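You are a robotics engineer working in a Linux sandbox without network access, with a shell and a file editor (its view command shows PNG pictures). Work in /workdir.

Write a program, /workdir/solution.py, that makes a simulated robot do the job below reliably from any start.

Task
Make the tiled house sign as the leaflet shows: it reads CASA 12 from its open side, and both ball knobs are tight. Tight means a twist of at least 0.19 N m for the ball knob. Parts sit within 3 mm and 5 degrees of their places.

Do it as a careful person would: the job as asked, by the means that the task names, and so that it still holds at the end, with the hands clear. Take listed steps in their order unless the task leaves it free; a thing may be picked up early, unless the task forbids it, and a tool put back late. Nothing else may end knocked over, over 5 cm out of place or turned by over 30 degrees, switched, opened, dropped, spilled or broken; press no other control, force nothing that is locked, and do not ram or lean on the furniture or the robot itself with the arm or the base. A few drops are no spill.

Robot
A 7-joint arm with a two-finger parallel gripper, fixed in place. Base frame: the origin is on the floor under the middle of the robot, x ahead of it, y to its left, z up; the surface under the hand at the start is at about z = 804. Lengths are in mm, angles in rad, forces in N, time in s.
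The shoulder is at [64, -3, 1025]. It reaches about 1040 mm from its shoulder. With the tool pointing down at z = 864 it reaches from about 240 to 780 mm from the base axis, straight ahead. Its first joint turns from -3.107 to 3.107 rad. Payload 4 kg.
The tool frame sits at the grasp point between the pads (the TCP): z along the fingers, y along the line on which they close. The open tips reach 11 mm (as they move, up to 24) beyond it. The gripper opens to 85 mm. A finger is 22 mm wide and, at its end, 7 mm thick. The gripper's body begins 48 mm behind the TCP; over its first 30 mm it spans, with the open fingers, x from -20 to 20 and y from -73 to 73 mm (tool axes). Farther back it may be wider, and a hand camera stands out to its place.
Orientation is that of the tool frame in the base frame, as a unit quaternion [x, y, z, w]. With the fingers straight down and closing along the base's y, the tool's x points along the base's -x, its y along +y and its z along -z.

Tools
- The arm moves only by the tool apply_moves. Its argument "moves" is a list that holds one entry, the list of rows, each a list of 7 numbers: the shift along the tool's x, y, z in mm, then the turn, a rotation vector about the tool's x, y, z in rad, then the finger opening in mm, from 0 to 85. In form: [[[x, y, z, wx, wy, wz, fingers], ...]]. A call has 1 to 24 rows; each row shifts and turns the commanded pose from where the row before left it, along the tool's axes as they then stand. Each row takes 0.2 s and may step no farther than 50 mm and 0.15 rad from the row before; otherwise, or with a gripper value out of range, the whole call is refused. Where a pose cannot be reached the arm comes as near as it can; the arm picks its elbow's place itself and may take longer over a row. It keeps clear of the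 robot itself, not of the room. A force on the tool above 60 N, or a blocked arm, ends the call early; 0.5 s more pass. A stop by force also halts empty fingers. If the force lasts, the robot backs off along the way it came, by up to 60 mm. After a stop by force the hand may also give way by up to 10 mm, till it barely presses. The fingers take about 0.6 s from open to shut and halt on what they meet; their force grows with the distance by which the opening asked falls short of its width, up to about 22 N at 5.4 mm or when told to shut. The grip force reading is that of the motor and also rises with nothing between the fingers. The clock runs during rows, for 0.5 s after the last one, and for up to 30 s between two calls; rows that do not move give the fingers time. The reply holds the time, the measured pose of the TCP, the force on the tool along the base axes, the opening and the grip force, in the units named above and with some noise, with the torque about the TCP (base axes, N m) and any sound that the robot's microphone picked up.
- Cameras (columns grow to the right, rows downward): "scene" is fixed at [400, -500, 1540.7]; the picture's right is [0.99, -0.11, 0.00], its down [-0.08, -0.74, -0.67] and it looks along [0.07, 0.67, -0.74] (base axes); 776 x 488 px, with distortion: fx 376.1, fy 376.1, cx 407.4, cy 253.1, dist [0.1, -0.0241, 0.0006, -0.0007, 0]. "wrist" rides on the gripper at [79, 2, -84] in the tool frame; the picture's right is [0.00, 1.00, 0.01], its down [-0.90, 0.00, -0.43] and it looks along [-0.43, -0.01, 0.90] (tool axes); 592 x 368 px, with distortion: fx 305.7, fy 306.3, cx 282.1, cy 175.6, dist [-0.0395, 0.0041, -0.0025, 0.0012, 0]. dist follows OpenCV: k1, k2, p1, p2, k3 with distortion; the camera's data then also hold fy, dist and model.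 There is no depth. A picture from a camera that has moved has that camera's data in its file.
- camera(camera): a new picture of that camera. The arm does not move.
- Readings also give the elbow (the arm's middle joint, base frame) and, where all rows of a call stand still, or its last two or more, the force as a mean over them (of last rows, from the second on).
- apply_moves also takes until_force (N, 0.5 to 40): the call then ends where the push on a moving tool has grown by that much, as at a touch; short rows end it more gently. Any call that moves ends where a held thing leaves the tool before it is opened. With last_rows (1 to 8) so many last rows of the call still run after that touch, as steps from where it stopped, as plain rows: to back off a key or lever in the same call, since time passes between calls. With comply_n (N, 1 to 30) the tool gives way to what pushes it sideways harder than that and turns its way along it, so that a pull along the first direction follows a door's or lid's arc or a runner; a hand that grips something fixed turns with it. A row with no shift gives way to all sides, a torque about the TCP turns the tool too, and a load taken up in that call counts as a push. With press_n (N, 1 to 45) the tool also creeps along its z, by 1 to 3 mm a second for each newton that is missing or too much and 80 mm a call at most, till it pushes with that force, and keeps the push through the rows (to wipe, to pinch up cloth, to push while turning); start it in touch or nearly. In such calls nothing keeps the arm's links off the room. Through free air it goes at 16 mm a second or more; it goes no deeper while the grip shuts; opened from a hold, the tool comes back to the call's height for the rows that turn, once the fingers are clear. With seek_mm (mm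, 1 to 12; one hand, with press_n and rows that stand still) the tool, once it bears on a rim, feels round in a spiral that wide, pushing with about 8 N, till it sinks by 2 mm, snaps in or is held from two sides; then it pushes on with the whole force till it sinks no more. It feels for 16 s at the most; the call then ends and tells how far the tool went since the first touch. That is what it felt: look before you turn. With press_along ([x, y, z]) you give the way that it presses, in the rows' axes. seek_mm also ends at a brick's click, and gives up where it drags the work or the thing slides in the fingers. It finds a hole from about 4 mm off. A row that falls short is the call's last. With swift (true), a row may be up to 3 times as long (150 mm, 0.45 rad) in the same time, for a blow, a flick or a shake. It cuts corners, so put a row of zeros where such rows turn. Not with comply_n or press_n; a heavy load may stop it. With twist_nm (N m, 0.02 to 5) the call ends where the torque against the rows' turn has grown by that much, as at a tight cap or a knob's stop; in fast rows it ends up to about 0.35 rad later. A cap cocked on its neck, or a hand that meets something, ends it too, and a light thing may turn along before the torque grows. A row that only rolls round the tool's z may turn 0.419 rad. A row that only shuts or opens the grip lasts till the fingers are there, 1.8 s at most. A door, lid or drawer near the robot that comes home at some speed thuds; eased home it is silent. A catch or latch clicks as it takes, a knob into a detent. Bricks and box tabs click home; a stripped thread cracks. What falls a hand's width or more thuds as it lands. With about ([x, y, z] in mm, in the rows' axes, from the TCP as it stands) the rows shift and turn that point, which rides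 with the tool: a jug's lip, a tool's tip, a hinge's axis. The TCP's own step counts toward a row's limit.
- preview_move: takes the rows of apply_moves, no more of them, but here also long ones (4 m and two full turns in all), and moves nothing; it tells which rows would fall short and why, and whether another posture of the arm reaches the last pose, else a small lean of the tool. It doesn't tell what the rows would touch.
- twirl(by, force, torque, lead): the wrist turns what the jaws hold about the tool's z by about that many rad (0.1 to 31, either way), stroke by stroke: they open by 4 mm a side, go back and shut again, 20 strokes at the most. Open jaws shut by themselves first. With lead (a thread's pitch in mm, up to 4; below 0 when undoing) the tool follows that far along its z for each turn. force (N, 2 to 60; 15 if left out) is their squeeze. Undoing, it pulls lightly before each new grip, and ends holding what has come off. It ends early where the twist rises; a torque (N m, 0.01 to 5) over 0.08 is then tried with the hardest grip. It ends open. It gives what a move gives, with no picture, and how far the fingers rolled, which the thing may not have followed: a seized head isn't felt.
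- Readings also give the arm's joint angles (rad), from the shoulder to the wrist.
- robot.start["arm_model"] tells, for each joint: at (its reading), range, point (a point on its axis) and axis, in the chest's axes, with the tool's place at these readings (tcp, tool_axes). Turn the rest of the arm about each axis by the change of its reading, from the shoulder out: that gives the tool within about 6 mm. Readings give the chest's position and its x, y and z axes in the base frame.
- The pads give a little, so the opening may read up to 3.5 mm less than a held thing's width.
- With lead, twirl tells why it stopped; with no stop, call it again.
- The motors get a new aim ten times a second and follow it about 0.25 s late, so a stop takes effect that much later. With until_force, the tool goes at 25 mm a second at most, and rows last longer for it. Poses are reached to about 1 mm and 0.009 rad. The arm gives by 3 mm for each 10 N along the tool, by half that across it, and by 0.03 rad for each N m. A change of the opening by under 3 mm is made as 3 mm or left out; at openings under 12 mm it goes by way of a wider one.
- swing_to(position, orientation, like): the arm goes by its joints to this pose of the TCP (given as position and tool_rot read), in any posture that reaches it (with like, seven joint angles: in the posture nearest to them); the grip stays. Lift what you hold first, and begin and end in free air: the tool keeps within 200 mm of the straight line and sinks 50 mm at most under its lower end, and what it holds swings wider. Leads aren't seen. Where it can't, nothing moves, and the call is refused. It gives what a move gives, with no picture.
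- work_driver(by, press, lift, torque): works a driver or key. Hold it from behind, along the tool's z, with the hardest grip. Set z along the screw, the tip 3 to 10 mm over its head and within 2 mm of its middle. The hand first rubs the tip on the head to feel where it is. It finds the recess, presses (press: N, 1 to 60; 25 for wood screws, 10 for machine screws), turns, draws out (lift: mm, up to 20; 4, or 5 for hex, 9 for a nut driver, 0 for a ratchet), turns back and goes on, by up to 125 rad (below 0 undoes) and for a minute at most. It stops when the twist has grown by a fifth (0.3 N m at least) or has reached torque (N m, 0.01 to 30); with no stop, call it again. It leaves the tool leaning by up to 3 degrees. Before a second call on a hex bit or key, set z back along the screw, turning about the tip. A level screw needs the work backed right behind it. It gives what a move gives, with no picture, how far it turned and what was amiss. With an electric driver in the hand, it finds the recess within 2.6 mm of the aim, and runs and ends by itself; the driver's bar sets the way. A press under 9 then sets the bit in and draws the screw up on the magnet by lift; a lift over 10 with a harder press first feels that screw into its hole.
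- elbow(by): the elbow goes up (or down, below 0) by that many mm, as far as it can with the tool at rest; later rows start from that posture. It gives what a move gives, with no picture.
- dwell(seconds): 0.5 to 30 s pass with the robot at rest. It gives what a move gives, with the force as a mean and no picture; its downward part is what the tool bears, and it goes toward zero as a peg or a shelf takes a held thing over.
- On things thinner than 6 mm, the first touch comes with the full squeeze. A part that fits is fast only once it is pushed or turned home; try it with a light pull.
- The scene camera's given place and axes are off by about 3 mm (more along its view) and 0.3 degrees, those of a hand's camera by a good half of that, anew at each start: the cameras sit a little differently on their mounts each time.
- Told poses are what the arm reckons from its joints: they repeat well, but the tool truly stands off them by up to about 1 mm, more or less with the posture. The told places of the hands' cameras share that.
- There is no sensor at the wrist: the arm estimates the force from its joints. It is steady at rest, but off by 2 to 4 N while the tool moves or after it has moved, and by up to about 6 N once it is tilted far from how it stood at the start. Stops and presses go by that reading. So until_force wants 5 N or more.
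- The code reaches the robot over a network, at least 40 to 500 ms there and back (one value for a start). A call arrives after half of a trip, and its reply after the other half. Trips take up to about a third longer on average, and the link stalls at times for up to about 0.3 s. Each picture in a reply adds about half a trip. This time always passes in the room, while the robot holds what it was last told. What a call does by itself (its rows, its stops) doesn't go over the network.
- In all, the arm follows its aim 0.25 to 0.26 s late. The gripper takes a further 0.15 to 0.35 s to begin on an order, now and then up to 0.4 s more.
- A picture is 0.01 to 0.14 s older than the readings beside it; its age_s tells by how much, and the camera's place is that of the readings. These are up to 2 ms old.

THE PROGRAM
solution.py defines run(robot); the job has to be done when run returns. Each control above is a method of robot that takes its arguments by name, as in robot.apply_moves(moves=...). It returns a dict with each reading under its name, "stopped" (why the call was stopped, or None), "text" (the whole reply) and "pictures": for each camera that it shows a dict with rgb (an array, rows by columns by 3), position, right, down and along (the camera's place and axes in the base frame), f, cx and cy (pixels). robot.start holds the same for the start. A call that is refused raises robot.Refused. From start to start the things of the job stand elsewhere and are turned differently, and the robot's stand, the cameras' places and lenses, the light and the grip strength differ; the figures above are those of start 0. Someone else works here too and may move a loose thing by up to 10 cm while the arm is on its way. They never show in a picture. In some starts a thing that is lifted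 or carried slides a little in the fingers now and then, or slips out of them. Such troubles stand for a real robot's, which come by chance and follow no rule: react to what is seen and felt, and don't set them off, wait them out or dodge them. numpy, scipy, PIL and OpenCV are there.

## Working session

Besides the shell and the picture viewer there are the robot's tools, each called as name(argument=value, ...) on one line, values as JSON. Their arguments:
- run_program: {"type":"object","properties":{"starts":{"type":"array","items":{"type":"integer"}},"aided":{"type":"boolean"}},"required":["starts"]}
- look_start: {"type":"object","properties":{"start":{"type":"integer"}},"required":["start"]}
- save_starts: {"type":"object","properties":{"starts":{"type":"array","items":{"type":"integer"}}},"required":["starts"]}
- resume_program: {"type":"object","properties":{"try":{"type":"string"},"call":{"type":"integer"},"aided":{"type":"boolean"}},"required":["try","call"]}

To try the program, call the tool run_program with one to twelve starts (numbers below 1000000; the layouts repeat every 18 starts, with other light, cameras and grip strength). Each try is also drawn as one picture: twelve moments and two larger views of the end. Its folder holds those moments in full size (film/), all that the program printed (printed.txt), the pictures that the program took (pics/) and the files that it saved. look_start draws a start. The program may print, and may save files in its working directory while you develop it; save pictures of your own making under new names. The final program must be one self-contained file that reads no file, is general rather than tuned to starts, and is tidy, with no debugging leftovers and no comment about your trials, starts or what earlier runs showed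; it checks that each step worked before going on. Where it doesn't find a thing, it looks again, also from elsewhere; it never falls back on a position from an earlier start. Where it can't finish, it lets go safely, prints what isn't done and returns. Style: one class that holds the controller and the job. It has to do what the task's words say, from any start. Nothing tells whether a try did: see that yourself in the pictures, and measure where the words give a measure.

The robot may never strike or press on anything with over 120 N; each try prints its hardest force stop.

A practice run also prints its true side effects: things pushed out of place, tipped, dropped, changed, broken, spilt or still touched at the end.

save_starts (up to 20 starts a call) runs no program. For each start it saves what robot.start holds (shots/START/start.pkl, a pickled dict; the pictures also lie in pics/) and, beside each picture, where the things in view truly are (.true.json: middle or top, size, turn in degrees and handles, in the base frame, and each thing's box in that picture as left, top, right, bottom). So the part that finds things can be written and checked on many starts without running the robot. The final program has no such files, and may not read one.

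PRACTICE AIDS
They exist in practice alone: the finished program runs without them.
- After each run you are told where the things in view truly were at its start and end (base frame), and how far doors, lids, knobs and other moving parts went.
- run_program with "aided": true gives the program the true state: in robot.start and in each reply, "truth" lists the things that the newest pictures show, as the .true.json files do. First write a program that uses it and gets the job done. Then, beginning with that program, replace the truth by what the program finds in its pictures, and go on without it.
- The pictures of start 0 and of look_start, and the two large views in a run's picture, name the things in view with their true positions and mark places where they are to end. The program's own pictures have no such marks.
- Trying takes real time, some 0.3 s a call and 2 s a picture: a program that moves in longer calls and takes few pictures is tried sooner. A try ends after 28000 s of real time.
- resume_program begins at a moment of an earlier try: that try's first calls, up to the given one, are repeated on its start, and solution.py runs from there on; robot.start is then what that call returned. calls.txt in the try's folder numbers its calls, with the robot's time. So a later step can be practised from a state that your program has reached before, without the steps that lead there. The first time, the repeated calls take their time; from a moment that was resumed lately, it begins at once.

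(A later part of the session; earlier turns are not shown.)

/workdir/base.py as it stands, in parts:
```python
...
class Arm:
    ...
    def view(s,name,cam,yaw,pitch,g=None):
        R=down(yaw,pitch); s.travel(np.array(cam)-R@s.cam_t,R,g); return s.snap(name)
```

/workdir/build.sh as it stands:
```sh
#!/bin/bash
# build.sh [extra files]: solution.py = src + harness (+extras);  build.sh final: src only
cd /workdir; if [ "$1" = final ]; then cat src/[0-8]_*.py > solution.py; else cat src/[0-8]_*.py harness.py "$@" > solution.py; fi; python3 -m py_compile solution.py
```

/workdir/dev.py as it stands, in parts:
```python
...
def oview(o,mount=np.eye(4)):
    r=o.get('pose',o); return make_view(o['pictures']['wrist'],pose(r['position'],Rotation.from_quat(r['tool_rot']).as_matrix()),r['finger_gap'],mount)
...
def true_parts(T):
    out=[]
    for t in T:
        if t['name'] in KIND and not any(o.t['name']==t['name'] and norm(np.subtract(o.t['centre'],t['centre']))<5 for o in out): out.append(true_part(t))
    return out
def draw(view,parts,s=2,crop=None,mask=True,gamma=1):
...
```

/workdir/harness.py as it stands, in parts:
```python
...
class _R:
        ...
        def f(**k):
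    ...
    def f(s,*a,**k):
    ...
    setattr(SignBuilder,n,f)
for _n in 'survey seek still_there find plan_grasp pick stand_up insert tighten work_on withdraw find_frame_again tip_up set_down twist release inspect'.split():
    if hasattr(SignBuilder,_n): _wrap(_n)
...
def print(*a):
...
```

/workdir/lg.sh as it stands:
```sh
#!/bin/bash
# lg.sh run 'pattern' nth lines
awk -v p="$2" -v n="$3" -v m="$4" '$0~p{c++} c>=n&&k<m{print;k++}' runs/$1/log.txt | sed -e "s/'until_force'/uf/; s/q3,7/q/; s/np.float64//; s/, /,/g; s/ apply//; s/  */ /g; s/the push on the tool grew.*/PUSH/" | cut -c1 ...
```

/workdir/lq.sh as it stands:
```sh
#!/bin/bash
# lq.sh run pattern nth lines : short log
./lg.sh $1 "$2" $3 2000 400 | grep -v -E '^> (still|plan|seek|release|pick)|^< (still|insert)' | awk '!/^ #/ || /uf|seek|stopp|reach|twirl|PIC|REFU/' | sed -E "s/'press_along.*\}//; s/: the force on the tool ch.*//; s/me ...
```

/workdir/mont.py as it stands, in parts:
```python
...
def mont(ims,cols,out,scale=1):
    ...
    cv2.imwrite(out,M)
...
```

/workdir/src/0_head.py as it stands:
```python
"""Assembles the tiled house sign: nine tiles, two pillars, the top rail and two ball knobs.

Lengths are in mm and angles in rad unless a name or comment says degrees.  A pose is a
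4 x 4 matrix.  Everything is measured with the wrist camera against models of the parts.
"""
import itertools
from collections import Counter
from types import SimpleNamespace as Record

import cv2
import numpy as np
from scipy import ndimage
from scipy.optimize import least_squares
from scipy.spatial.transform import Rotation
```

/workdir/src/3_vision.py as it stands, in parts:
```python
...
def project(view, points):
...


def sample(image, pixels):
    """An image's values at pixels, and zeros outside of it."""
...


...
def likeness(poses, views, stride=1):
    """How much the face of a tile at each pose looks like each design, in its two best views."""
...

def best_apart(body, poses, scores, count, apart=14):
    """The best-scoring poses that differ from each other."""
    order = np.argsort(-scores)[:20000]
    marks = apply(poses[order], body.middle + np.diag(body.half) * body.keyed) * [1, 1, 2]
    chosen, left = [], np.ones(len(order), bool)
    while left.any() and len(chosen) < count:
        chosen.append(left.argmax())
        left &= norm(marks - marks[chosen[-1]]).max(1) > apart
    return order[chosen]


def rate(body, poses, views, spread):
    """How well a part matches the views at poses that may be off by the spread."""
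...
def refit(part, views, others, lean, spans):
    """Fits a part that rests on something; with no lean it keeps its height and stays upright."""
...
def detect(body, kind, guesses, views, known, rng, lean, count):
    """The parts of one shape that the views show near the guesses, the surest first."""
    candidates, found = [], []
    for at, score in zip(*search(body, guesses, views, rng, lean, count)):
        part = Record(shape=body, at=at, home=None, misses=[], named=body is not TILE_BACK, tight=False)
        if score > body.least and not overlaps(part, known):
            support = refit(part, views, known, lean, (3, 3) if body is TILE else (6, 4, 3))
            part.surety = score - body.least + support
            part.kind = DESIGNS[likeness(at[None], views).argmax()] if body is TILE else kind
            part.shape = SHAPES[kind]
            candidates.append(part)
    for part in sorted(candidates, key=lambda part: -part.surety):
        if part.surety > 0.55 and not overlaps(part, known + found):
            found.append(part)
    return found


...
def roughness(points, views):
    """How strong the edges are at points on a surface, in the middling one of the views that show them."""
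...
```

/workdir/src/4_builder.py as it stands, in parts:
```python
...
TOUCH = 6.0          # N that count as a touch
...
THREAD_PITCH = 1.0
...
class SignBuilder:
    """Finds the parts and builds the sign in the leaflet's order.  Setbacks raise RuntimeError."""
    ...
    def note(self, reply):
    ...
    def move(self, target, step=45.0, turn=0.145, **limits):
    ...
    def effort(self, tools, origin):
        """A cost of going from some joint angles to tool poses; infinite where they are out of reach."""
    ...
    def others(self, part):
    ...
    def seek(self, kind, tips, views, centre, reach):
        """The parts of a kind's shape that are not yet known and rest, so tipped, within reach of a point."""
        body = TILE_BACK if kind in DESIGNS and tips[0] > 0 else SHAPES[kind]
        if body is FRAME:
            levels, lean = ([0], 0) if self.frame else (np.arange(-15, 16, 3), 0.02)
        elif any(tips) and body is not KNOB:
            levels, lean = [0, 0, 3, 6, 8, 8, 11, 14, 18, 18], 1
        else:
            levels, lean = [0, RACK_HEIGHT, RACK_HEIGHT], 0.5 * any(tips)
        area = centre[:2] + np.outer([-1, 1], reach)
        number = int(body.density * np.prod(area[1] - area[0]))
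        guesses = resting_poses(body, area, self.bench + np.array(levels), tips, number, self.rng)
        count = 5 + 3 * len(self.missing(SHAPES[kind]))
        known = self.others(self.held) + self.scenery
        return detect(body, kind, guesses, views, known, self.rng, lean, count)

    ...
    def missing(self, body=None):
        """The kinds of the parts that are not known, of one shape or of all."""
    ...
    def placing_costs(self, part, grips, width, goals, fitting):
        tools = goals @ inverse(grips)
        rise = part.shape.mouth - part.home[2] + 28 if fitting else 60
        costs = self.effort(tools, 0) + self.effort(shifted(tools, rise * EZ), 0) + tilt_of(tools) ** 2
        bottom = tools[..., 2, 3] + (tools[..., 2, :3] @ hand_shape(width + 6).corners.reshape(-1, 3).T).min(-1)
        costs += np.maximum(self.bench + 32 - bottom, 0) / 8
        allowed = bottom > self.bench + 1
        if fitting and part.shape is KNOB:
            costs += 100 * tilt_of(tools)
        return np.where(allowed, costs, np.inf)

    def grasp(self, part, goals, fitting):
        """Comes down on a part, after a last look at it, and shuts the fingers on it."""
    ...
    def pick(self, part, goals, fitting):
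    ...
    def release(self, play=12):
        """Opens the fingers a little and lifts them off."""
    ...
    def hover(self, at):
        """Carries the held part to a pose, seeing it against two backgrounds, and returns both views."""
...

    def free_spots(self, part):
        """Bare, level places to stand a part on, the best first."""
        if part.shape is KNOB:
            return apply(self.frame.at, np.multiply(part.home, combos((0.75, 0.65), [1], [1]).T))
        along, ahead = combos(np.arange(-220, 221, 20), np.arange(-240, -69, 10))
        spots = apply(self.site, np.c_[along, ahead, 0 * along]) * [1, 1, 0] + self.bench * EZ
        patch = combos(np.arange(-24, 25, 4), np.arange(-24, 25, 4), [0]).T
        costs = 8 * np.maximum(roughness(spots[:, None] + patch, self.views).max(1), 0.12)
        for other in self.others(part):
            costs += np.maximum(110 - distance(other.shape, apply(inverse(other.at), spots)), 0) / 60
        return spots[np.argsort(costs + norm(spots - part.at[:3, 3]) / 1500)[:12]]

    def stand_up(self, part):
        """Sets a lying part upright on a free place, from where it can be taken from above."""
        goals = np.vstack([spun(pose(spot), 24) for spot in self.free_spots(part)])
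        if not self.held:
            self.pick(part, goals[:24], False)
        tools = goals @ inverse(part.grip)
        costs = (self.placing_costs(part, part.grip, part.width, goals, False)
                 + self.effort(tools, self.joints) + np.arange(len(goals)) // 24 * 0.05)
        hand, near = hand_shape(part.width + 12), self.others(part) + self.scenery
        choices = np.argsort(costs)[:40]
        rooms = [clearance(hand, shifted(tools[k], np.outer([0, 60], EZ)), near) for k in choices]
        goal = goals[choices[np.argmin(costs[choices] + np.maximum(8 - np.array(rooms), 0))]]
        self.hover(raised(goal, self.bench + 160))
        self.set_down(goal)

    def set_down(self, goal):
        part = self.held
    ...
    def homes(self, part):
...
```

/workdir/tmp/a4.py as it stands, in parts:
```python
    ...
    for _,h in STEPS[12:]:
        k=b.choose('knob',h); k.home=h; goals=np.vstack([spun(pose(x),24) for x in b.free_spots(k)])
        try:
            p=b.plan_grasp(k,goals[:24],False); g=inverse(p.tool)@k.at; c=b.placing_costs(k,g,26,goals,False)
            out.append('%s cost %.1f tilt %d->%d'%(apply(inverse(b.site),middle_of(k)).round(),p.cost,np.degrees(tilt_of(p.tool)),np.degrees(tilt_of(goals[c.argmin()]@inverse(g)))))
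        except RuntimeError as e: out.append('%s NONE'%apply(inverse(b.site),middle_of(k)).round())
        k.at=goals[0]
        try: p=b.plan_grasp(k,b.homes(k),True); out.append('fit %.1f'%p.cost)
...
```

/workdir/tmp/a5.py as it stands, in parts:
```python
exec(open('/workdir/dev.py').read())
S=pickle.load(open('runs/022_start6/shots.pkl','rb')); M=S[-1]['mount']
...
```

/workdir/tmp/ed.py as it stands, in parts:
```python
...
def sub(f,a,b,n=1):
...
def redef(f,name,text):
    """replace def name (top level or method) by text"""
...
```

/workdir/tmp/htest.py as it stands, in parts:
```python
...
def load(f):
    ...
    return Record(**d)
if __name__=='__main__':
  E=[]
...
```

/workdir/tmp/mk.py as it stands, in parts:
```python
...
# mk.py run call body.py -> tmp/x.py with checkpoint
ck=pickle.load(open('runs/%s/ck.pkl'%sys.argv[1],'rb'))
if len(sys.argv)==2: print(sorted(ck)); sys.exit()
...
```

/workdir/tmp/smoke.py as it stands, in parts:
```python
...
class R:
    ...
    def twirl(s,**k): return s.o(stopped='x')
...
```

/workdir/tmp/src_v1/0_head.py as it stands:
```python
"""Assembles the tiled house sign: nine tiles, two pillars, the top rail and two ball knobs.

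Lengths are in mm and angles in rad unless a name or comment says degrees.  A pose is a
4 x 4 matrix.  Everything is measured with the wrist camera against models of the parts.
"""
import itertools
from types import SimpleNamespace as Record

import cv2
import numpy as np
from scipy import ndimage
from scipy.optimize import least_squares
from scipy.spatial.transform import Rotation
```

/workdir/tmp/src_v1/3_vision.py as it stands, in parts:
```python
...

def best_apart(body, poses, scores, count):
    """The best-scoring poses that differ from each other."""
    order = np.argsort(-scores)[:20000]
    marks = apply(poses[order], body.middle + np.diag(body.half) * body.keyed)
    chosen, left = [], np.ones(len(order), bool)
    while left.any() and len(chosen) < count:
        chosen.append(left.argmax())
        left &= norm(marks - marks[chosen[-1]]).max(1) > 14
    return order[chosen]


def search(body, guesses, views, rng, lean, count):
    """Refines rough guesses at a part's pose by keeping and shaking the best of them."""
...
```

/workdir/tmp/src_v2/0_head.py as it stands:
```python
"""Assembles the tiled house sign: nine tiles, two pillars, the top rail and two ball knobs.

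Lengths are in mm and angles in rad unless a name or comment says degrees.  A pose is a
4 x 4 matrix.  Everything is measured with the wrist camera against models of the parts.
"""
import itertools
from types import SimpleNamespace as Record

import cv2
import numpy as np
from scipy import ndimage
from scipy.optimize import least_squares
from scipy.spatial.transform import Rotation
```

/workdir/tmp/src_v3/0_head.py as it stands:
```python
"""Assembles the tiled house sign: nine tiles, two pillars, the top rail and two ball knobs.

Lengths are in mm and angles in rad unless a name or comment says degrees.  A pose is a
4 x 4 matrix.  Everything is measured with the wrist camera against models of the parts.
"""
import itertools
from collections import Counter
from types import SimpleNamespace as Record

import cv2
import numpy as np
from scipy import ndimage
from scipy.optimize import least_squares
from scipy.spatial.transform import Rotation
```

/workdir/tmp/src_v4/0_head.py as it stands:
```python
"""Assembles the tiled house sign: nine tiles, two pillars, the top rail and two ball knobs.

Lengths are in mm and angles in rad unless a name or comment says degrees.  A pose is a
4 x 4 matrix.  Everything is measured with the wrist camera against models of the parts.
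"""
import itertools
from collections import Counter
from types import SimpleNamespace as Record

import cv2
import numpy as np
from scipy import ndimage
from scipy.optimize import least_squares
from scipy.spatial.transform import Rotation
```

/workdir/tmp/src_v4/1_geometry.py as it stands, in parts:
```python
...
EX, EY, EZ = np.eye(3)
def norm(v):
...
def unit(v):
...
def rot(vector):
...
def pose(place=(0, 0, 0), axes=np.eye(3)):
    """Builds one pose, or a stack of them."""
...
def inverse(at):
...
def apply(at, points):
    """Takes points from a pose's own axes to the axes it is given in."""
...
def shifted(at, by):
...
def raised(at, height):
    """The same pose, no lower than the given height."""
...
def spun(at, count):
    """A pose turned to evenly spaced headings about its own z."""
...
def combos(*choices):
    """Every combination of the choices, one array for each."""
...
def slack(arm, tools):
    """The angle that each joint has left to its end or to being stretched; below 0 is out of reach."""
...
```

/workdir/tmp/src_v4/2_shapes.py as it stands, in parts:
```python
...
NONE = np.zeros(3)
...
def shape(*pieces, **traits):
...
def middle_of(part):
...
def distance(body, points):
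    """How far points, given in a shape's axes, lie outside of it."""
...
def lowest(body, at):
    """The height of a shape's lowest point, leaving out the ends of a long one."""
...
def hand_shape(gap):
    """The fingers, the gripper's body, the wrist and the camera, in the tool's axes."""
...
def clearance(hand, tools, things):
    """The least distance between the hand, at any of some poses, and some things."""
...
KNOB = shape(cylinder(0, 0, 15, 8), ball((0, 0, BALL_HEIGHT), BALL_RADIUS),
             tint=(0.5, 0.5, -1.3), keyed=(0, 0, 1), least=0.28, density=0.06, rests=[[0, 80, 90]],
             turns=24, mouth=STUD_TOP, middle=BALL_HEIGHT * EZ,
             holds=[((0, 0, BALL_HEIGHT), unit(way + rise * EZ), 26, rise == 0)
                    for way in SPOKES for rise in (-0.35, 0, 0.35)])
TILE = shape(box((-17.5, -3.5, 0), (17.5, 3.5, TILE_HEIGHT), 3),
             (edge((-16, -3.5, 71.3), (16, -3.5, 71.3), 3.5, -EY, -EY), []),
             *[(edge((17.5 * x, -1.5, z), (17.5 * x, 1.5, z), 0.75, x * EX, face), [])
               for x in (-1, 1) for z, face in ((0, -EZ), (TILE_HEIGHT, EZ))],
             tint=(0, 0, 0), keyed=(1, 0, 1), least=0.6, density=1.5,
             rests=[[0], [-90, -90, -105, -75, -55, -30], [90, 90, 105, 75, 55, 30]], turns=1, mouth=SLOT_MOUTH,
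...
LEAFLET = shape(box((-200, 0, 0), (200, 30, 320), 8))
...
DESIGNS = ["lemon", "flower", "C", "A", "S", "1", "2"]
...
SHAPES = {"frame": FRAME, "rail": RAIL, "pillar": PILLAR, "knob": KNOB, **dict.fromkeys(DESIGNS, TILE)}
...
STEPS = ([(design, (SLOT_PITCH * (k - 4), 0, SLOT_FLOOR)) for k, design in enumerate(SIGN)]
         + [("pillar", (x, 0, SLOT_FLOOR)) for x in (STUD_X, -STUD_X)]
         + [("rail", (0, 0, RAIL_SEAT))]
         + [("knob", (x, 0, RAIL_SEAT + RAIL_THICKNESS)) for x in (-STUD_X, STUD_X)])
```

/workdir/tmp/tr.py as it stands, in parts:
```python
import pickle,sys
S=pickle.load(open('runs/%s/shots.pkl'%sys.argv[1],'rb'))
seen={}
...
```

View /workdir/tmp/m.png

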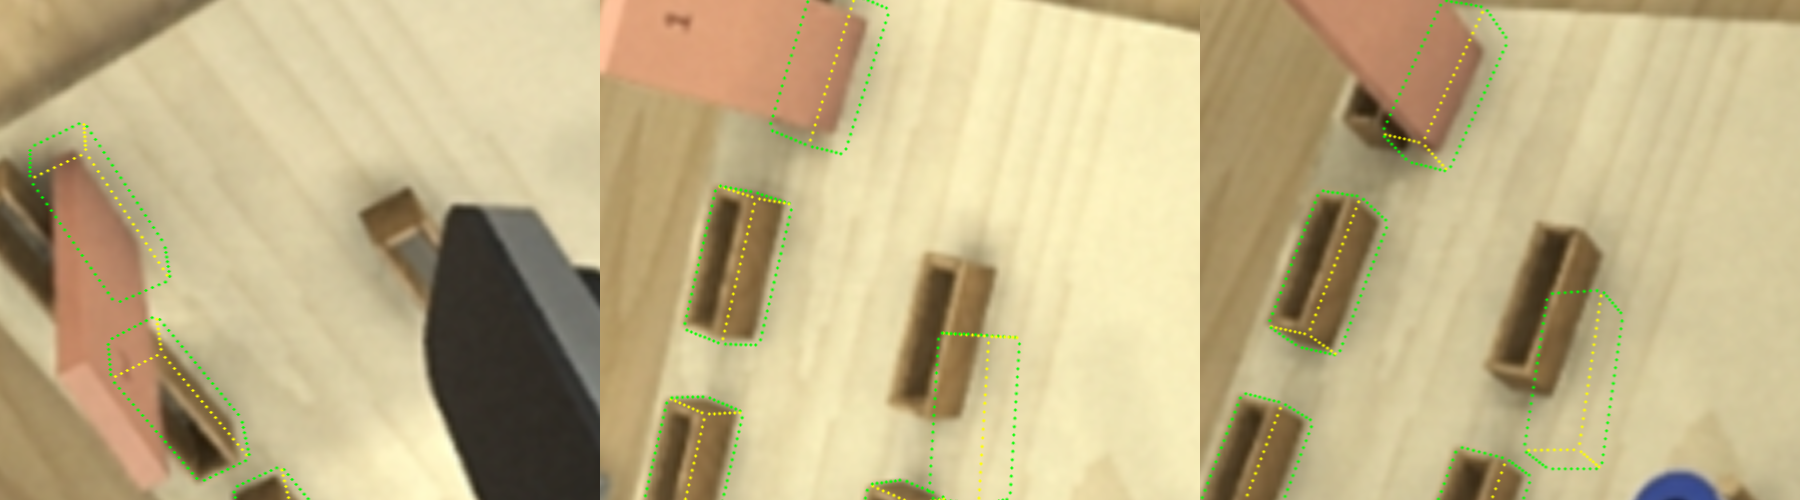

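```bash
cd /workdir && python3 - <<'E'
exec(open('tmp/ed.py').read())
redef(B,'free_spots','''
    def free_spots(self, part):
        """Bare places on the bench before the frame, the best first."""
        along, ahead = combos(np.arange(-220, 221, 20), np.arange(-240, -69, 10))
        spots = apply(self.site, np.c_[along, ahead, 0 * along]) * [1, 1, 0] + self.bench * EZ
        patch = combos(np.arange(-24, 25, 4), np.arange(-24, 25, 4), [0]).T
        costs = 8 * np.maximum(roughness(spots[:, None] + patch, self.views).max(1), 0.12)
        for other in self.others(part):
            costs += np.maximum(110 - distance(other.shape, apply(inverse(other.at), spots)), 0) / 60
        return spots[np.argsort(costs + norm(spots - part.at[:3, 3]) / 1500)[:12]]

    def stopovers(self, part):
        """Poses to put a part down in before it is taken again: upright, or lying as it did."""
        spots = self.free_spots(part)
        lying = pose(axes=(part.source if self.held else part.at)[:3, :3]) @ pose(-part.shape.middle)
        lying = spun(pose(spots[0]), 24) @ shifted(lying, -lowest(part.shape, lying) * EZ)
        if part.shape is KNOB:
            spots = apply(self.frame.at, part.home * combos((0.75, 0.65), [1], [1]).T)
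        return np.vstack([lying, *[spun(pose(spot), 24) for spot in spots]])
''')
redef(B,'stand_up','''
    def stand_up(self, part):
        """Sets a lying part upright on a free place; if it is too hemmed in for that, lays it there."""
        goals = self.stopovers(part)
        if not self.held:
            self.pick(part, goals[:48], False)
        tools = goals @ inverse(part.grip)
        costs = (self.placing_costs(part, part.grip, part.width, goals, False)
                 + self.effort(tools, self.joints) + np.arange(len(goals)) // 24 * 0.05)
        hand, near = hand_shape(part.width + 12), self.others(part) + self.scenery
        choices = np.argsort(costs)[:60]
        rooms = [clearance(hand, shifted(tools[k], np.outer([0, 60], EZ)), near) for k in choices]
        goal = goals[choices[np.argmin(costs[choices] + np.maximum(8 - np.array(rooms), 0))]]
        self.hover(raised(goal, self.bench + 160))
        self.set_down(goal)
''')
sub(B,"        costs += np.maximum(self.bench + 32 - bottom, 0) / 8\n","        costs += np.maximum(self.bench + 32 - bottom, 0) / 8 + 6 * (goals[:, 2, 2] < 0.99)\n")
sub('tmp/a4.py',"goals=np.vstack([spun(pose(x),24) for x in b.free_spots(k)])","b.views=[b.v0]; goals=b.stopovers(k)")
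sub('tmp/a4.py',"goals[:24]","goals[:48]"); sub('tmp/a4.py',"k.at=goals[0]","k.at=goals[24]")
sub('tmp/a4.py',"        except RuntimeError as e: out.append('%s NONE'","            if p.cost>7: print((inverse(b.site)@p.tool)[:3].round(2),p.play,[round(clearance(hand_shape(26+p.play),shifted(p.tool,np.outer([0,15,35,60],EZ)),x),1) for x in (b.others(k),b.scenery)],slack(b.arm,p.tool))\n        except RuntimeError as e: out.append('%s NONE'")
E
python3 tmp/a4.py '[6,9,1]'
```

```text
[[ -0.96   0.2   -0.17 238.05]
 [  0.2    0.98   0.04  27.16]
 [  0.17   0.    -0.98  30.47]] 16 [np.float64(6.2), np.float64(33.4)] [2.17 0.76 3.   0.27 2.43 0.46 1.14]
6 [-224. -162.   13.] cost 2.7 tilt 19->57 fit 1.0 [235.  28.  13.] cost 10.9 tilt 9->9 fit 0.6
9 [-485.  -29.   13.] cost 5.6 tilt 21->85 fit 0.5 [ 286. -204.   13.] cost 5.3 tilt 13->90 fit 0.4
1 [-240.  -41.   20.] cost 4.3 tilt 0->89 fit 0.6 [363. -56.  20.] cost 3.3 tilt 19->71 fit 0.4
```

```bash
cd /workdir && python3 - <<'E'
exec(open('tmp/ed.py').read())
redef(B,'pick','''
    def pick(self, part, goals, fitting):
        """Takes a part and lifts it; a knob that sits badly on its stud is undone first."""
        self.grasp(part, goals, fitting)
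        if part.shape is KNOB and norm((part.at - self.homes(part)[0])[:3, 3]) < 12:
            for _ in range(4):
                self.note(self.robot.twirl(by=-31.0, force=15.0, lead=-THREAD_PITCH))
                if self.reply["finger_gap"] < part.width + 1.5:
                    break
        if not self.move(shifted(self.tool, 24 * EZ), 5.0, until_force=3 * TOUCH):
            self.release()
            raise RuntimeError("it is stuck")
''')
E
./build.sh; python3 tmp/smoke.py 6 job
```

```text
The sign is finished. x1
```

run_program(starts=[6,13,0,9,16,17], aided=true)

```text
start 6: the program ran to its end; ended at 921 s after 633 calls; force stops 0; side effects: none; picture: runs/024_start6/film.png
truly, at the start (base frame, mm): sign frame middle [701.0, 59.0, 856.0], turned -87.0 degrees; letter s tile middle [649.0, 419.0, 852.0], turned -83.0 degrees; lemon tile middle [553.0, 424.0, 852.0], turned -70.0 degrees; number one tile middle [640.0, 354.0, 852.0], turned 92.0 degrees; letter a tile middle [641.0, 484.0, 852.0], turned -83.0 degrees; flower tile middle [700.0, -357.0, 852.0], turned 93.0 degrees; pillar middle [472.0, 459.0, 853.0], turned -147.0 degrees; letter a tile middle [672.0, -238.0, 852.0], turned 78.0 degrees; number two tile middle [596.0, -230.0, 852.0], turned -74.0 degrees; lemon tile middle [697.0, -291.0, 852.0], turned 93.0 degrees; letter c tile middle [562.0, 474.0, 852.0], turned 97.0 degrees; pillar middle [520.0, -261.0, 853.0], turned -77.0 degrees; top rail middle [585.0, 72.0, 844.0], turned -84.0 degrees; ball knob middle [524.0, 269.0, 818.0], turned 143.0 degrees; ball knob middle [738.0, -180.0, 819.0], turned 152.0 degrees; rail rest middle [541.0, 38.0, 815.0], turned -105.0 degrees
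truly, at the end (base frame, mm): sign frame middle [701.0, 58.0, 856.0], turned -87.0 degrees; letter s tile middle [699.0, 97.0, 850.0], turned -87.0 degrees; lemon tile middle [694.0, 215.0, 850.0], turned -87.0 degrees; number one tile middle [704.0, -19.0, 850.0], turned -87.0 degrees; letter a tile middle [697.0, 136.0, 850.0], turned -87.0 degrees; flower tile middle [702.0, 20.0, 850.0], turned -87.0 degrees; pillar middle [692.0, 254.0, 851.0], turned -45.0 degrees; letter a tile middle [701.0, 59.0, 850.0], turned -87.0 degrees; number two tile middle [707.0, -59.0, 850.0], turned -87.0 degrees; lemon tile middle [709.0, -98.0, 850.0], turned -87.0 degrees; letter c tile middle [695.0, 175.0, 850.0], turned -87.0 degrees; pillar middle [710.0, -138.0, 851.0], turned 42.0 degrees; top rail middle [585.0, 72.0, 844.0], turned -84.0 degrees; ball knob middle [524.0, 269.0, 818.0], turned 143.0 degrees; ball knob middle [738.0, -180.0, 819.0], turned 152.0 degrees; left tile rack middle [570.0, 409.0, 821.0], turned -83.0 degrees
flower: it is no longer where it was x1; rail: the hand cannot get at it x20; Not done: rail, knob, knob x1

start 13: the program ran to its end; ended at 1698 s after 790 calls; force stops 0; side effects: none; picture: runs/024_start13/film.png
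truly, at the start (base frame, mm): sign frame middle [584.0, 81.0, 859.0], turned -80.0 degrees; letter s tile middle [611.0, -272.0, 854.0], turned 118.0 degrees; lemon tile middle [424.0, 457.0, 854.0], turned -84.0 degrees; number one tile middle [492.0, 400.0, 854.0], turned 93.0 degrees; letter a tile middle [484.0, 469.0, 854.0], turned 101.0 degrees; flower tile middle [530.0, -220.0, 854.0], turned 119.0 degrees; pillar middle [375.0, 416.0, 855.0], turned -122.0 degrees; letter a tile middle [575.0, -208.0, 854.0], turned 117.0 degrees; number two tile middle [443.0, 395.0, 854.0], turned -81.0 degrees; lemon tile middle [489.0, 340.0, 854.0], turned 93.0 degrees; letter c tile middle [634.0, -327.0, 854.0], turned 120.0 degrees; pillar middle [442.0, -271.0, 855.0], turned -127.0 degrees; top rail middle [374.0, 55.0, 819.0], turned -89.0 degrees; ball knob middle [375.0, 468.0, 829.0], turned -130.0 degrees; ball knob middle [555.0, -327.0, 829.0], turned 46.0 degrees; left tile rack middle [430.0, 391.0, 824.0], turned -84.0 degrees
truly, at the end (base frame, mm): sign frame middle [584.0, 80.0, 859.0], turned -80.0 degrees; letter s tile middle [578.0, 118.0, 852.0], turned -80.0 degrees; lemon tile middle [612.0, -74.0, 852.0], turned -80.0 degrees; number one tile middle [598.0, 4.0, 852.0], turned -80.0 degrees; letter a tile middle [570.0, 157.0, 852.0], turned -80.0 degrees; flower tile middle [591.0, 42.0, 852.0], turned -80.0 degrees; pillar middle [549.0, 273.0, 853.0], turned 117.0 degrees; letter a tile middle [585.0, 81.0, 852.0], turned -80.0 degrees; number two tile middle [605.0, -35.0, 852.0], turned -80.0 degrees; lemon tile middle [557.0, 234.0, 852.0], turned -80.0 degrees; letter c tile middle [564.0, 195.0, 852.0], turned -80.0 degrees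; pillar middle [619.0, -112.0, 853.0], turned 105.0 degrees; top rail middle [585.0, 81.0, 912.0], turned -80.0 degrees; ball knob middle [550.0, 273.0, 915.0], turned 100.0 degrees; ball knob middle [619.0, -113.0, 915.0], turned -115.0 degrees; sign leaflet middle [748.0, 89.0, 941.0], turned -85.0 degrees
truly, parts that move: calculator four key slides from 0 (shut) to 2 (open) mm: -0 at the start, -0 to -0 on the way, -0 at the end; calculator clear key slides from 0 (shut) to 2 (open) mm: -0 at the start, -0 to -0 on the way, -0 at the end
A: it is no longer where it was x2; pillar: it is not under the hand x1; The sign is finished. x1

start 0: the program ran to its end; ended at 849 s after 490 calls; force stops 0; side effects: none; picture: runs/024_start0/film.png
truly, at the start (base frame, mm): sign frame middle [596.0, 167.0, 854.0], turned -83.0 degrees; letter s tile middle [443.0, 562.0, 850.0], turned 113.0 degrees; lemon tile middle [593.0, -281.0, 850.0], turned -80.0 degrees; number one tile middle [569.0, -159.0, 850.0], turned -80.0 degrees; letter a tile middle [614.0, -233.0, 850.0], turned -85.0 degrees; flower tile middle [519.0, 510.0, 850.0], turned -81.0 degrees; pillar middle [333.0, 508.0, 850.0], turned -15.0 degrees; letter a tile middle [413.0, 511.0, 850.0], turned 104.0 degrees; number two tile middle [483.0, 566.0, 850.0], turned -99.0 degrees; lemon tile middle [495.0, 439.0, 850.0], turned 96.0 degrees; letter c tile middle [499.0, -178.0, 850.0], turned 107.0 degrees; pillar middle [443.0, -210.0, 850.0], turned -154.0 degrees; top rail middle [416.0, 124.0, 839.0], turned 96.0 degrees; ball knob middle [402.0, 425.0, 825.0], turned 51.0 degrees; ball knob middle [432.0, -171.0, 825.0], turned -72.0 degrees; left tile rack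 middle [428.0, 501.0, 819.0], turned -84.0 degrees
truly, at the end (base frame, mm): sign frame middle [596.0, 167.0, 854.0], turned -83.0 degrees; letter s tile middle [443.0, 562.0, 850.0], turned 113.0 degrees; lemon tile middle [593.0, -281.0, 850.0], turned -80.0 degrees; letter a tile middle [614.0, -233.0, 850.0], turned -85.0 degrees; flower tile middle [519.0, 510.0, 850.0], turned -81.0 degrees; pillar middle [333.0, 508.0, 850.0], turned -15.0 degrees; letter a tile middle [586.0, 244.0, 848.0], turned -83.0 degrees; number two tile middle [483.0, 566.0, 850.0], turned -99.0 degrees; lemon tile middle [577.0, 322.0, 848.0], turned -83.0 degrees; letter c tile middle [581.0, 283.0, 848.0], turned -83.0 degrees; pillar middle [443.0, -210.0, 850.0], turned -154.0 degrees; top rail middle [416.0, 124.0, 839.0], turned 96.0 degrees; ball knob middle [402.0, 425.0, 825.0], turned 51.0 degrees; ball knob middle [432.0, -171.0, 825.0], turned -72.0 degrees; calculator nine key middle [790.0, -498.0, 827.0], slid to -0.0 (shut 0.0, open 2.0); calculator divide key middle [795.0, -528.0, 827.0], slid to -0.0 (shut 0.0, open 2.0)
truly, parts that move: calculator zero key slides from 0 (shut) to 2 (open) mm: -0 at the start, -0 to -0 on the way, -0 at the end; calculator seven key slides from 0 (shut) to 2 (open) mm: -0 at the start, -0 to -0 on the way, -0 at the end; calculator four key slides from 0 (shut) to 2 (open) mm: -0 at the start, -0 to -0 on the way, -0 at the end; calculator times key slides from 0 (shut) to 2 (open) mm: -0 at the start, -0 to -0 on the way, -0 at the end; calculator one key slides from 0 (shut) to 2 (open) mm: -0 at the start, -0 to -0 on the way, -0 at the end; calculator nine key slides from 0 (shut) to 2 (open) mm: -0 at the start,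 -0 to -0 on the way, -0 at the end; calculator divide key slides from 0 (shut) to 2 (open) mm: -0 at the start, -0 to -0 on the way, -0 at the end
S: it is no longer where it was x2; S: the fingers did not get hold of it x18; Not done: S, A, flower, 1, 2, lemon, pil x1

start 9: the program ran to its end; ended at 3446 s after 1433 calls; force stops 0; side effects: none; picture: runs/024_start9/film.png
truly, at the start (base frame, mm): sign frame middle [605.0, 122.0, 858.0], turned -83.0 degrees; letter s tile middle [474.0, 465.0, 853.0], turned -70.0 degrees; lemon tile middle [617.0, -240.0, 853.0], turned -81.0 degrees; number one tile middle [631.0, -295.0, 853.0], turned -94.0 degrees; letter a tile middle [543.0, 429.0, 853.0], turned 125.0 degrees; flower tile middle [626.0, -153.0, 853.0], turned -105.0 degrees; pillar middle [363.0, 444.0, 854.0], turned -161.0 degrees; letter a tile middle [546.0, -158.0, 853.0], turned 80.0 degrees; number two tile middle [541.0, 483.0, 853.0], turned -69.0 degrees; lemon tile middle [459.0, 515.0, 853.0], turned -75.0 degrees; letter c tile middle [503.0, 535.0, 853.0], turned 114.0 degrees; pillar middle [480.0, -162.0, 854.0], turned 174.0 degrees; top rail middle [466.0, 106.0, 843.0], turned 108.0 degrees; ball knob middle [517.0, 593.0, 822.0], turned 176.0 degrees; ball knob middle [443.0, -190.0, 822.0], turned -116.0 degrees; left tile rack middle [466.0, 455.0, 823.0], turned -69.0 degrees
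truly, at the end (base frame, mm): sign frame middle [605.0, 122.0, 858.0], turned -83.0 degrees; letter s tile middle [600.0, 160.0, 851.0], turned -83.0 degrees; lemon tile middle [581.0, -241.0, 819.0], turned -88.0 degrees; number one tile middle [614.0, 44.0, 851.0], turned -83.0 degrees; letter a tile middle [595.0, 199.0, 851.0], turned -83.0 degrees; flower tile middle [609.0, 84.0, 851.0], turned -83.0 degrees; pillar middle [362.0, 444.0, 854.0], turned -161.0 degrees; letter a tile middle [605.0, 122.0, 851.0], turned -83.0 degrees; number two tile middle [620.0, 5.0, 851.0], turned -83.0 degrees; lemon tile middle [586.0, 276.0, 851.0], turned -83.0 degrees; letter c tile middle [591.0, 238.0, 851.0], turned -83.0 degrees; pillar middle [535.0, -121.0, 824.0], turned -41.0 degrees; top rail middle [466.0, 106.0, 843.0], turned 108.0 degrees; ball knob middle [519.0, 593.0, 822.0], turned 173.0 degrees; ball knob middle [445.0, -184.0, 821.0], turned -90.0 degrees; small blue t-shirt middle [559.0, -516.0, 842.0], its own corners (two of the hem, then the upper outer ends) [[481.0, -532.0, 809.0], [550.0, -513.0, 809.0], [618.0, -607.0, 809.0], [496.0, -446.0, 809.0]], the middle of its top edge [648.0, -529.0, 816.0], 19% lying open
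lemon: it is no longer where it was x19; lemon: it found no way there; nothing mo x1; Not done: lemon, pillar, pillar, rail, k x1

start 16: the program ran to its end; ended at 1229 s after 610 calls; force stops 0; side effects: none; picture: runs/024_start16/film.png
truly, at the start (base frame, mm): sign frame middle [662.0, -21.0, 845.0], turned -91.0 degrees; letter s tile middle [581.0, 337.0, 840.0], turned -65.0 degrees; lemon tile middle [590.0, -426.0, 840.0], turned -94.0 degrees; number one tile middle [656.0, 434.0, 840.0], turned -67.0 degrees; letter a tile middle [661.0, 350.0, 840.0], turned 113.0 degrees; flower tile middle [610.0, -371.0, 840.0], turned 85.0 degrees; pillar middle [502.0, 379.0, 841.0], turned 126.0 degrees; letter a tile middle [599.0, -325.0, 840.0], turned 82.0 degrees; number two tile middle [536.0, -298.0, 840.0], turned -94.0 degrees; lemon tile middle [668.0, 295.0, 840.0], turned 86.0 degrees; letter c tile middle [616.0, 413.0, 840.0], turned 88.0 degrees; pillar middle [435.0, -335.0, 841.0], turned -5.0 degrees; top rail middle [496.0, -7.0, 834.0], turned 78.0 degrees; ball knob middle [589.0, 285.0, 815.0], turned -156.0 degrees; ball knob middle [553.0, -422.0, 815.0], turned 172.0 degrees; left tile rack middle [602.0, 354.0, 810.0], turned -83.0 degrees
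truly, at the end (base frame, mm): sign frame middle [662.0, -20.0, 845.0], turned -91.0 degrees; letter s tile middle [662.0, 19.0, 838.0], turned -91.0 degrees; lemon tile middle [660.0, -177.0, 838.0], turned -91.0 degrees; number one tile middle [661.0, -99.0, 838.0], turned -91.0 degrees; letter a tile middle [663.0, 58.0, 838.0], turned -91.0 degrees; flower tile middle [661.0, -59.0, 838.0], turned -91.0 degrees; pillar middle [664.0, 176.0, 839.0], turned 40.0 degrees; letter a tile middle [662.0, -20.0, 838.0], turned -90.0 degrees; number two tile middle [661.0, -137.0, 838.0], turned -91.0 degrees; lemon tile middle [664.0, 136.0, 838.0], turned -91.0 degrees; letter c tile middle [663.0, 97.0, 838.0], turned -91.0 degrees; pillar middle [660.0, -216.0, 839.0], turned -119.0 degrees; top rail middle [662.0, -20.0, 898.0], turned 89.0 degrees; ball knob middle [664.0, 176.0, 901.0], turned 87.0 degrees; ball knob middle [660.0, -216.0, 901.0], turned -91.0 degrees; right tile rack middle [530.0, -364.0, 810.0], turned -95.0 degrees
rail: it is not under the hand x1; The sign is finished. x1

start 17: the program ran to its end; ended at 1687 s after 711 calls; force stops 0; side effects: none; picture: runs/024_start17/film.png
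truly, at the start (base frame, mm): sign frame middle [607.0, 53.0, 859.0], turned -97.0 degrees; letter s tile middle [556.0, 414.0, 855.0], turned 102.0 degrees; lemon tile middle [519.0, -324.0, 855.0], turned 81.0 degrees; number one tile middle [566.0, -263.0, 855.0], turned -107.0 degrees; letter a tile middle [558.0, 485.0, 855.0], turned 83.0 degrees; flower tile middle [634.0, 431.0, 855.0], turned -78.0 degrees; pillar middle [461.0, 451.0, 856.0], turned 27.0 degrees; letter a tile middle [620.0, 496.0, 855.0], turned -77.0 degrees; number two tile middle [511.0, -389.0, 855.0], turned 83.0 degrees; lemon tile middle [503.0, -237.0, 855.0], turned -103.0 degrees; letter c tile middle [632.0, 360.0, 855.0], turned 89.0 degrees; pillar middle [416.0, -257.0, 856.0], turned -30.0 degrees; top rail middle [441.0, 89.0, 838.0], turned 103.0 degrees; ball knob middle [517.0, 397.0, 830.0], turned 142.0 degrees; ball knob middle [594.0, -336.0, 821.0], turned -61.0 degrees; right tile rack middle [471.0, -304.0, 824.0], turned -106.0 degrees
truly, at the end (base frame, mm): sign frame middle [607.0, 53.0, 859.0], turned -97.0 degrees; letter s tile middle [612.0, 92.0, 853.0], turned -97.0 degrees; lemon tile middle [588.0, -102.0, 853.0], turned -97.0 degrees; number one tile middle [597.0, -24.0, 853.0], turned -97.0 degrees; letter a tile middle [617.0, 131.0, 853.0], turned -97.0 degrees; flower tile middle [602.0, 14.0, 853.0], turned -97.0 degrees; pillar middle [631.0, 248.0, 854.0], turned 45.0 degrees; letter a tile middle [607.0, 54.0, 853.0], turned -97.0 degrees; number two tile middle [592.0, -63.0, 853.0], turned -97.0 degrees; lemon tile middle [627.0, 208.0, 853.0], turned -97.0 degrees; letter c tile middle [622.0, 169.0, 853.0], turned -97.0 degrees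; pillar middle [583.0, -141.0, 854.0], turned 122.0 degrees; top rail middle [607.0, 53.0, 913.0], turned 83.0 degrees; ball knob middle [631.0, 248.0, 916.0], turned -137.0 degrees; ball knob middle [583.0, -141.0, 916.0], turned -165.0 degrees; sign leaflet middle [759.0, 25.0, 942.0], turned -97.0 degrees
knob: it found no way there; nothing mov x7; The sign is finished. x1
```

```bash
cd /workdir; sed -i 's/| cut -c1/| sed "s,np.float64,,g" | cut -c1/' lq.sh; for s in 0 9 13 6; do echo "== $s"; ./lq.sh 024_start$s '> survey' 1 40 520 | sed '/^< survey/q' | grep -v -E "frame|pillar|knob|rail" | sed -E "s/\.0\b//g; s/[()']//g; s/p[0-9]+ //g"; done; ./lq.sh 024_start9 '> work_on lemon .156' 1 14 200
```

```text
== 0
> survey call 0
< seek 12.8s [A,1.27,[614,-233,812],0,lemon,1.26,[593,-282,812],0,1,1.26,[569,-160,812],0,flower,1.2,[520,509,812],0,A,1.17,[413,510,812],0,C,1.17,[499,-179,812],0,lemon,1.14,[495,438,812],0,2,0.86,[483,565,812],0]
< seek 11.0s []
< seek 10.4s []
< seek 20.2s []
< seek 47.4s [S,0.61,[697,-457,807],64]
< survey 166.8s True
== 9
> survey call 0
< seek 13.9s [flower,1.13,[626,-153,816],0,S,1.12,[474,465,816],0,lemon,1.06,[617,-240,816],0,A,1.01,[546,-158,816],0,lemon,0.99,[459,515,816],0,1,0.97,[630,-295,815],0,C,0.95,[503,536,816],0,2,0.84,[540,484,816],0,A,0.8
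< survey 64.8s True
== 13
> survey call 0
< seek 14.3s [1,1.12,[492,400,817],0,A,1.1,[484,469,816],0,2,1.08,[443,395,816],0,lemon,1.07,[489,340,817],0,C,0.99,[635,-327,817],0,S,0.88,[611,-272,817],0,lemon,0.85,[424,457,816],0]
< seek 11.4s []
< seek 11.9s [flower,1.06,[530,-220,817],0]
< seek 23.2s [flower,0.6,[636,-274,810],87,1,0.56,[472,-99,810],89]
< seek 46.6s [A,0.66,[208,-512,840],58,A,0.62,[221,-504,846],87]
< survey 168.8s True
== 6
> survey call 0
< seek 13.6s [2,1.31,[596,-230,814],0,1,1.24,[639,354,814],0,lemon,1.22,[553,424,814],0,A,1.16,[641,484,814],0,A,1.13,[672,-238,814],0,S,1.12,[649,419,814],0,C,0.7,[556,474,808],0,lemon,0.55,[694,-293,807],0]
< seek 10.7s []
< seek 10.6s []
< seek 20.6s []
< seek 41.6s [flower,0.65,[700,-357,814],0]
< survey 162.1s True
> work_on lemon (156.0,0,6.0) call 291
> find lemon call 291
p57  fit tile 0.15 [-0.87 0.47 -0.01] [ 0. -0. -19.2]
p58 p59  fit tile 0.25 [-1.58 1.07 -0.2 ] [ -0. -0.1 -12.1]
 fit tile 0.12 [-1.71 0.11 -0.03] [ 0. -0. -27.4]
 fit tile 0.10 [-2.35 0.81 -0.03] [ -0. -0. -50.2]
 fit tile 0.18 [ 1.24 1.79 -0.05] [ 0. -0. 15.5]
 fit tile 0.31 [-3.14 -2.3 0.23] [-0. 0. 6.]
 fit tile 0.13 [ 0.9 -3.51 -0.02] [ -0.1 0. -29.5]
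 fit tile 0.20 [-2.58 -1.92 0.35] [-0. -0. -7.9]
 fit tile 0.20 [ 0.08 -0.96 0.04] [-0.1 0. 2. ]
 fit tile 0.25 [ 0.9 -1.06 -0.01] [ 0.1 -0. 28.7]
< seek 0.8s []
 fit tile 0.14 [-2.52 -1.2 -0.08] [-19. 19.7 61. ]
```

```bash
cd /workdir && cat > tmp/dtest.py <<'E'
exec(open('/workdir/dev.py').read())
def scene(r,ks=range(15)):
    S=pickle.load(open('runs/%s/shots.pkl'%r,'rb')); ck=pickle.load(open('runs/%s/ck.pkl'%r,'rb')); d=pickle.loads(ck[min(ck)])
    b=SignBuilder.__new__(SignBuilder); P=[Record(shape=SHAPES[p['kind']],**p) for p in d.pop('parts')]; vars(b).update(d); b.held=None; b.frame=P[0]
    b.parts=[p for p in P if p.shape is not TILE]; b.scenery=[Record(shape=LEAFLET,at=b.site@pose((0,70,0),rot(-EX*np.pi/6)))]; b.rng=np.random.default_rng(0)
    b.views=[oview(S[k],b.mount) for k in ks]; return b,true_parts(sum([S[k]['truth'] for k in ks],[])),S
if __name__=='__main__':
  for r in sys.argv[1:]:
    b,T,_=scene(r); T=[p for p in T if p.shape is TILE]; t=time.time(); F=b.seek('lemon',[0],b.views,apply(b.site,(0,-110,0)),(280,640)); out=[]
    for p in T:
        m=[f for f in F if norm(f.at[:3,3]-p.at[:3,3])<3.5 and f.kind==p.kind]
        if not m:
            P=p.at@pose(b.rng.normal(size=(400,3))*[.7,.7,.3],rot(np.outer(b.rng.normal(size=400)*.02,EZ))); L=likeness(P,b.views); q=Record(shape=TILE,at=p.at)
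            out.append('MISS %s true %.2f/%.2f sup %.2f;'%(p.kind,L[:,DESIGNS.index(p.kind)].max(),likeness(P,b.views,2).max(),refit(q,b.views,b.parts,0,(3,3))))
    bad=[(f.kind,round(float(f.surety),2),round(min(norm(f.at[:3,3]-p.at[:3,3]) for p in T))) for f in F if not any(norm(f.at[:3,3]-p.at[:3,3])<3.5 and f.kind==p.kind for p in T)]
    print(r,'%.0fs'%(time.time()-t),'min %.2f'%min(f.surety for f in F),*out,bad or '')
E
cat par.sh; ls runs | grep -E '^02[24]' | OMP_NUM_THREADS=1 xargs -P2 -n6 python3 tmp/dtest.py
```

```text
#!/bin/bash
# par.sh script arg : runs on the dataset's starts in two halves
export OMP_NUM_THREADS=1 OPENBLAS_NUM_THREADS=1; (python3 "$@" 0 1 2 3 4 5 > tmp/c1.txt 2>&1 & python3 "$@" 6 9 12 13 14 17 > tmp/c2.txt 2>&1; wait); cat tmp/c1.txt tmp/c2.txt
024_start0 14s min 1.14 MISS S true 0.80/0.80 sup 0.59; MISS 2 true 0.63/0.66 sup 0.62; 
024_start13 13s min 0.82 MISS flower true 0.45/0.45 sup 0.53; MISS A true 0.48/0.50 sup 0.62; 
024_start16 13s min 0.96 
024_start17 13s min 0.65 MISS S true 0.96/0.96 sup 0.59; MISS C true 0.88/0.88 sup 0.71; [('S', 0.68, 10), ('C', 0.65, 9)]
024_start6 13s min 0.77 
024_start9 14s min 0.82 MISS A true 0.80/0.86 sup 0.65; 
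022_start1 16s min 0.93 MISS 1 true 0.87/0.91 sup 0.76; MISS 2 true 0.93/0.98 sup 0.55; 
022_start13 14s min 0.83 MISS flower true 0.46/0.46 sup 0.54; 
022_start2 13s min 0.67 MISS 2 true 1.01/1.07 sup 0.56; MISS lemon true 1.03/1.07 sup 0.75; [('2', 0.67, 8)]
022_start3 14s min 0.96 
022_start5 14s min 1.03 
022_start6 12s min 0.87 MISS flower true 0.56/0.60 sup 0.56; MISS lemon true 0.64/0.69 sup 0.56; 
```

```bash
cd /workdir && python3 - <<'E'
exec(open('tmp/ed.py').read())
sub('src/0_head.py',"from scipy.optimize import least_squares\n","from scipy.spatial import cKDTree\n")
redef(V,'best_apart','''
def best_apart(body, poses, scores, count):
    """The best-scoring poses that differ from each other."""
    marks = apply(poses, body.middle + np.diag(body.half) * body.keyed) * [1, 1, 2]
    tree = cKDTree(marks.reshape(-1, 9))
    chosen, left = [], np.ones(len(poses), bool)
    for k in np.argsort(-scores):
        if left[k] and len(chosen) < count:
            chosen.append(k)
            left[tree.query_ball_point(tree.data[k], 12, p=np.inf)] = False
    return chosen
''')
redef(V,'search','''
def shaken(body, poses, spreads, lean, guesses, views, rng):
    """Poses changed at random; some go along a line of sight to the height of another guess."""
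    noise = rng.normal(size=(len(poses), 6)) * spreads[:, None]
    axes, arms = poses[:, :3, :3], np.hypot(np.roll(body.half, 1), np.roll(body.half, 2))
    shift = np.einsum("nij,nj->ni", axes, noise[:, :3] * (1 + body.half / 50))
    middles = apply(poses, body.middle) + shift * [1, 1, 0.5 if lean else 0]
    axes = rot(np.einsum("nij,nj->ni", axes, noise[:, 3:] / arms) * [lean, lean, 1]) @ axes
    if body is KNOB:
        axes[2::3] = rng.choice(guesses, len(axes[2::3]))[:, :3, :3]
    jumpers = middles[1::4]
    rays = jumpers[:, None] - [view.at[:3, 3] for view in views]
    rays = rays[np.arange(len(rays)), (norm(rays) * rng.uniform(1, 2, rays.shape[:2])).argmin(1)]
    heights = apply(rng.choice(guesses, len(rays)), body.middle)[:, 2:]
    jumpers += rays * (heights - jumpers[:, 2:]) / rays[:, 2:]
    return pose(middles - axes @ body.middle, axes)


def search(body, batches, views, known, rng, lean, count):
    """Refines rough guesses at an unknown part's pose by keeping and shaking the best of them."""
    poses = guesses = np.vstack([batch[np.argsort(-rate(body, batch, views, 4))[:800]] for batch in batches])
    for spread, kept, copies in ((4, 3000, 16), (3.5, 800, 24), (3, 250, 40), (2.5, 3 * count, 60),
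                                 (2, count, 60), (1.5, count, 60), (1, count, 60), (0.7, count, 60), (0, count, 1)):
        scores = rate(body, poses, views, spread)
        for other in known:
            scores -= distance(other.shape, apply(inverse(other.at) @ poses, body.middle)) < 2
        best = best_apart(body, poses, scores, kept)
        if not spread:
            return poses[best], scores[best]
        spreads = np.tile(np.linspace(0, 1.3 * spread, copies), len(best))
        poses = shaken(body, np.repeat(poses[best], copies, axis=0), spreads, lean, guesses, views, rng)
''')
sub(V,"search(body, guesses, views, rng, lean, count)","search(body, guesses, views, known, rng, lean, count)")
sub(B,"        count = 5 + 3 * len(self.missing(SHAPES[kind]))\n","        count = 6 + 4 * sum(SHAPES[name] is SHAPES[kind] for name, _ in STEPS)\n")
sub(S,"least=0.6, density=1.5","least=0.6, density=1.2")
E
grep -n least_squares src/*; ls runs | grep -E '^02[24]' | OMP_NUM_THREADS=1 xargs -P2 -n6 python3 tmp/dtest.py
```

```text
024_start0 13s min 0.78 MISS 2 true 0.63/0.66 sup 0.62; 
024_start13 13s min 0.82 MISS flower true 0.45/0.46 sup 0.53; MISS A true 0.47/0.50 sup 0.62; 
024_start16 12s min 0.96 
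024_start17 12s min 0.94 
024_start6 11s min 0.77 
024_start9 13s min 0.82 
022_start1 15s min 0.88 
022_start13 14s min 0.83 MISS flower true 0.45/0.47 sup 0.54; 
022_start2 12s min 0.97 
022_start3 13s min 0.96 
022_start5 13s min 1.03 
022_start6 11s min 0.87 MISS flower true 0.56/0.62 sup 0.56; MISS lemon true 0.64/0.70 sup 0.56; 
```

```bash
cd /workdir && cat > tmp/a6.py <<'E'
__name__='x'; exec(open('/workdir/tmp/dtest.py').read())
ims=[]
for r,kind,xy in (('024_start13','A',(575,-208)),('024_start13','flower',(530,-220)),('024_start0','2',(483,566))):
    b,T,_=scene(r,range(35)); p=[p for p in T if norm(p.at[:2,3]-xy)<3][0]; R=[]
    P=p.at@pose(b.rng.normal(size=(300,3))*[.7,.7,.3],rot(np.outer(b.rng.normal(size=300)*.02,EZ)))
    for k,v in enumerate(b.views):
        c=unit(middle_of(p)-v.at[:3,3])@p.at[:3,1]
        if c>.2 and sample(v.free,project(v,middle_of(p)))>.5 and norm(middle_of(p)-v.at[:3,3])<450:
            im=draw(v,[],3,(middle_of(p),230,230),mask=False); cv2.putText(im,'%d %.2f c%.2f'%(k,likeness(P,[v])[:,DESIGNS.index(kind)].max(),c),(3,14),0,.5,(0,255,0),1); R.append(im)
    ims+=(R+[R[0]*0]*7)[:7]
mont(ims,7,'tmp/m.png')
E
python3 tmp/a6.py
```

```text
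(no output)
```

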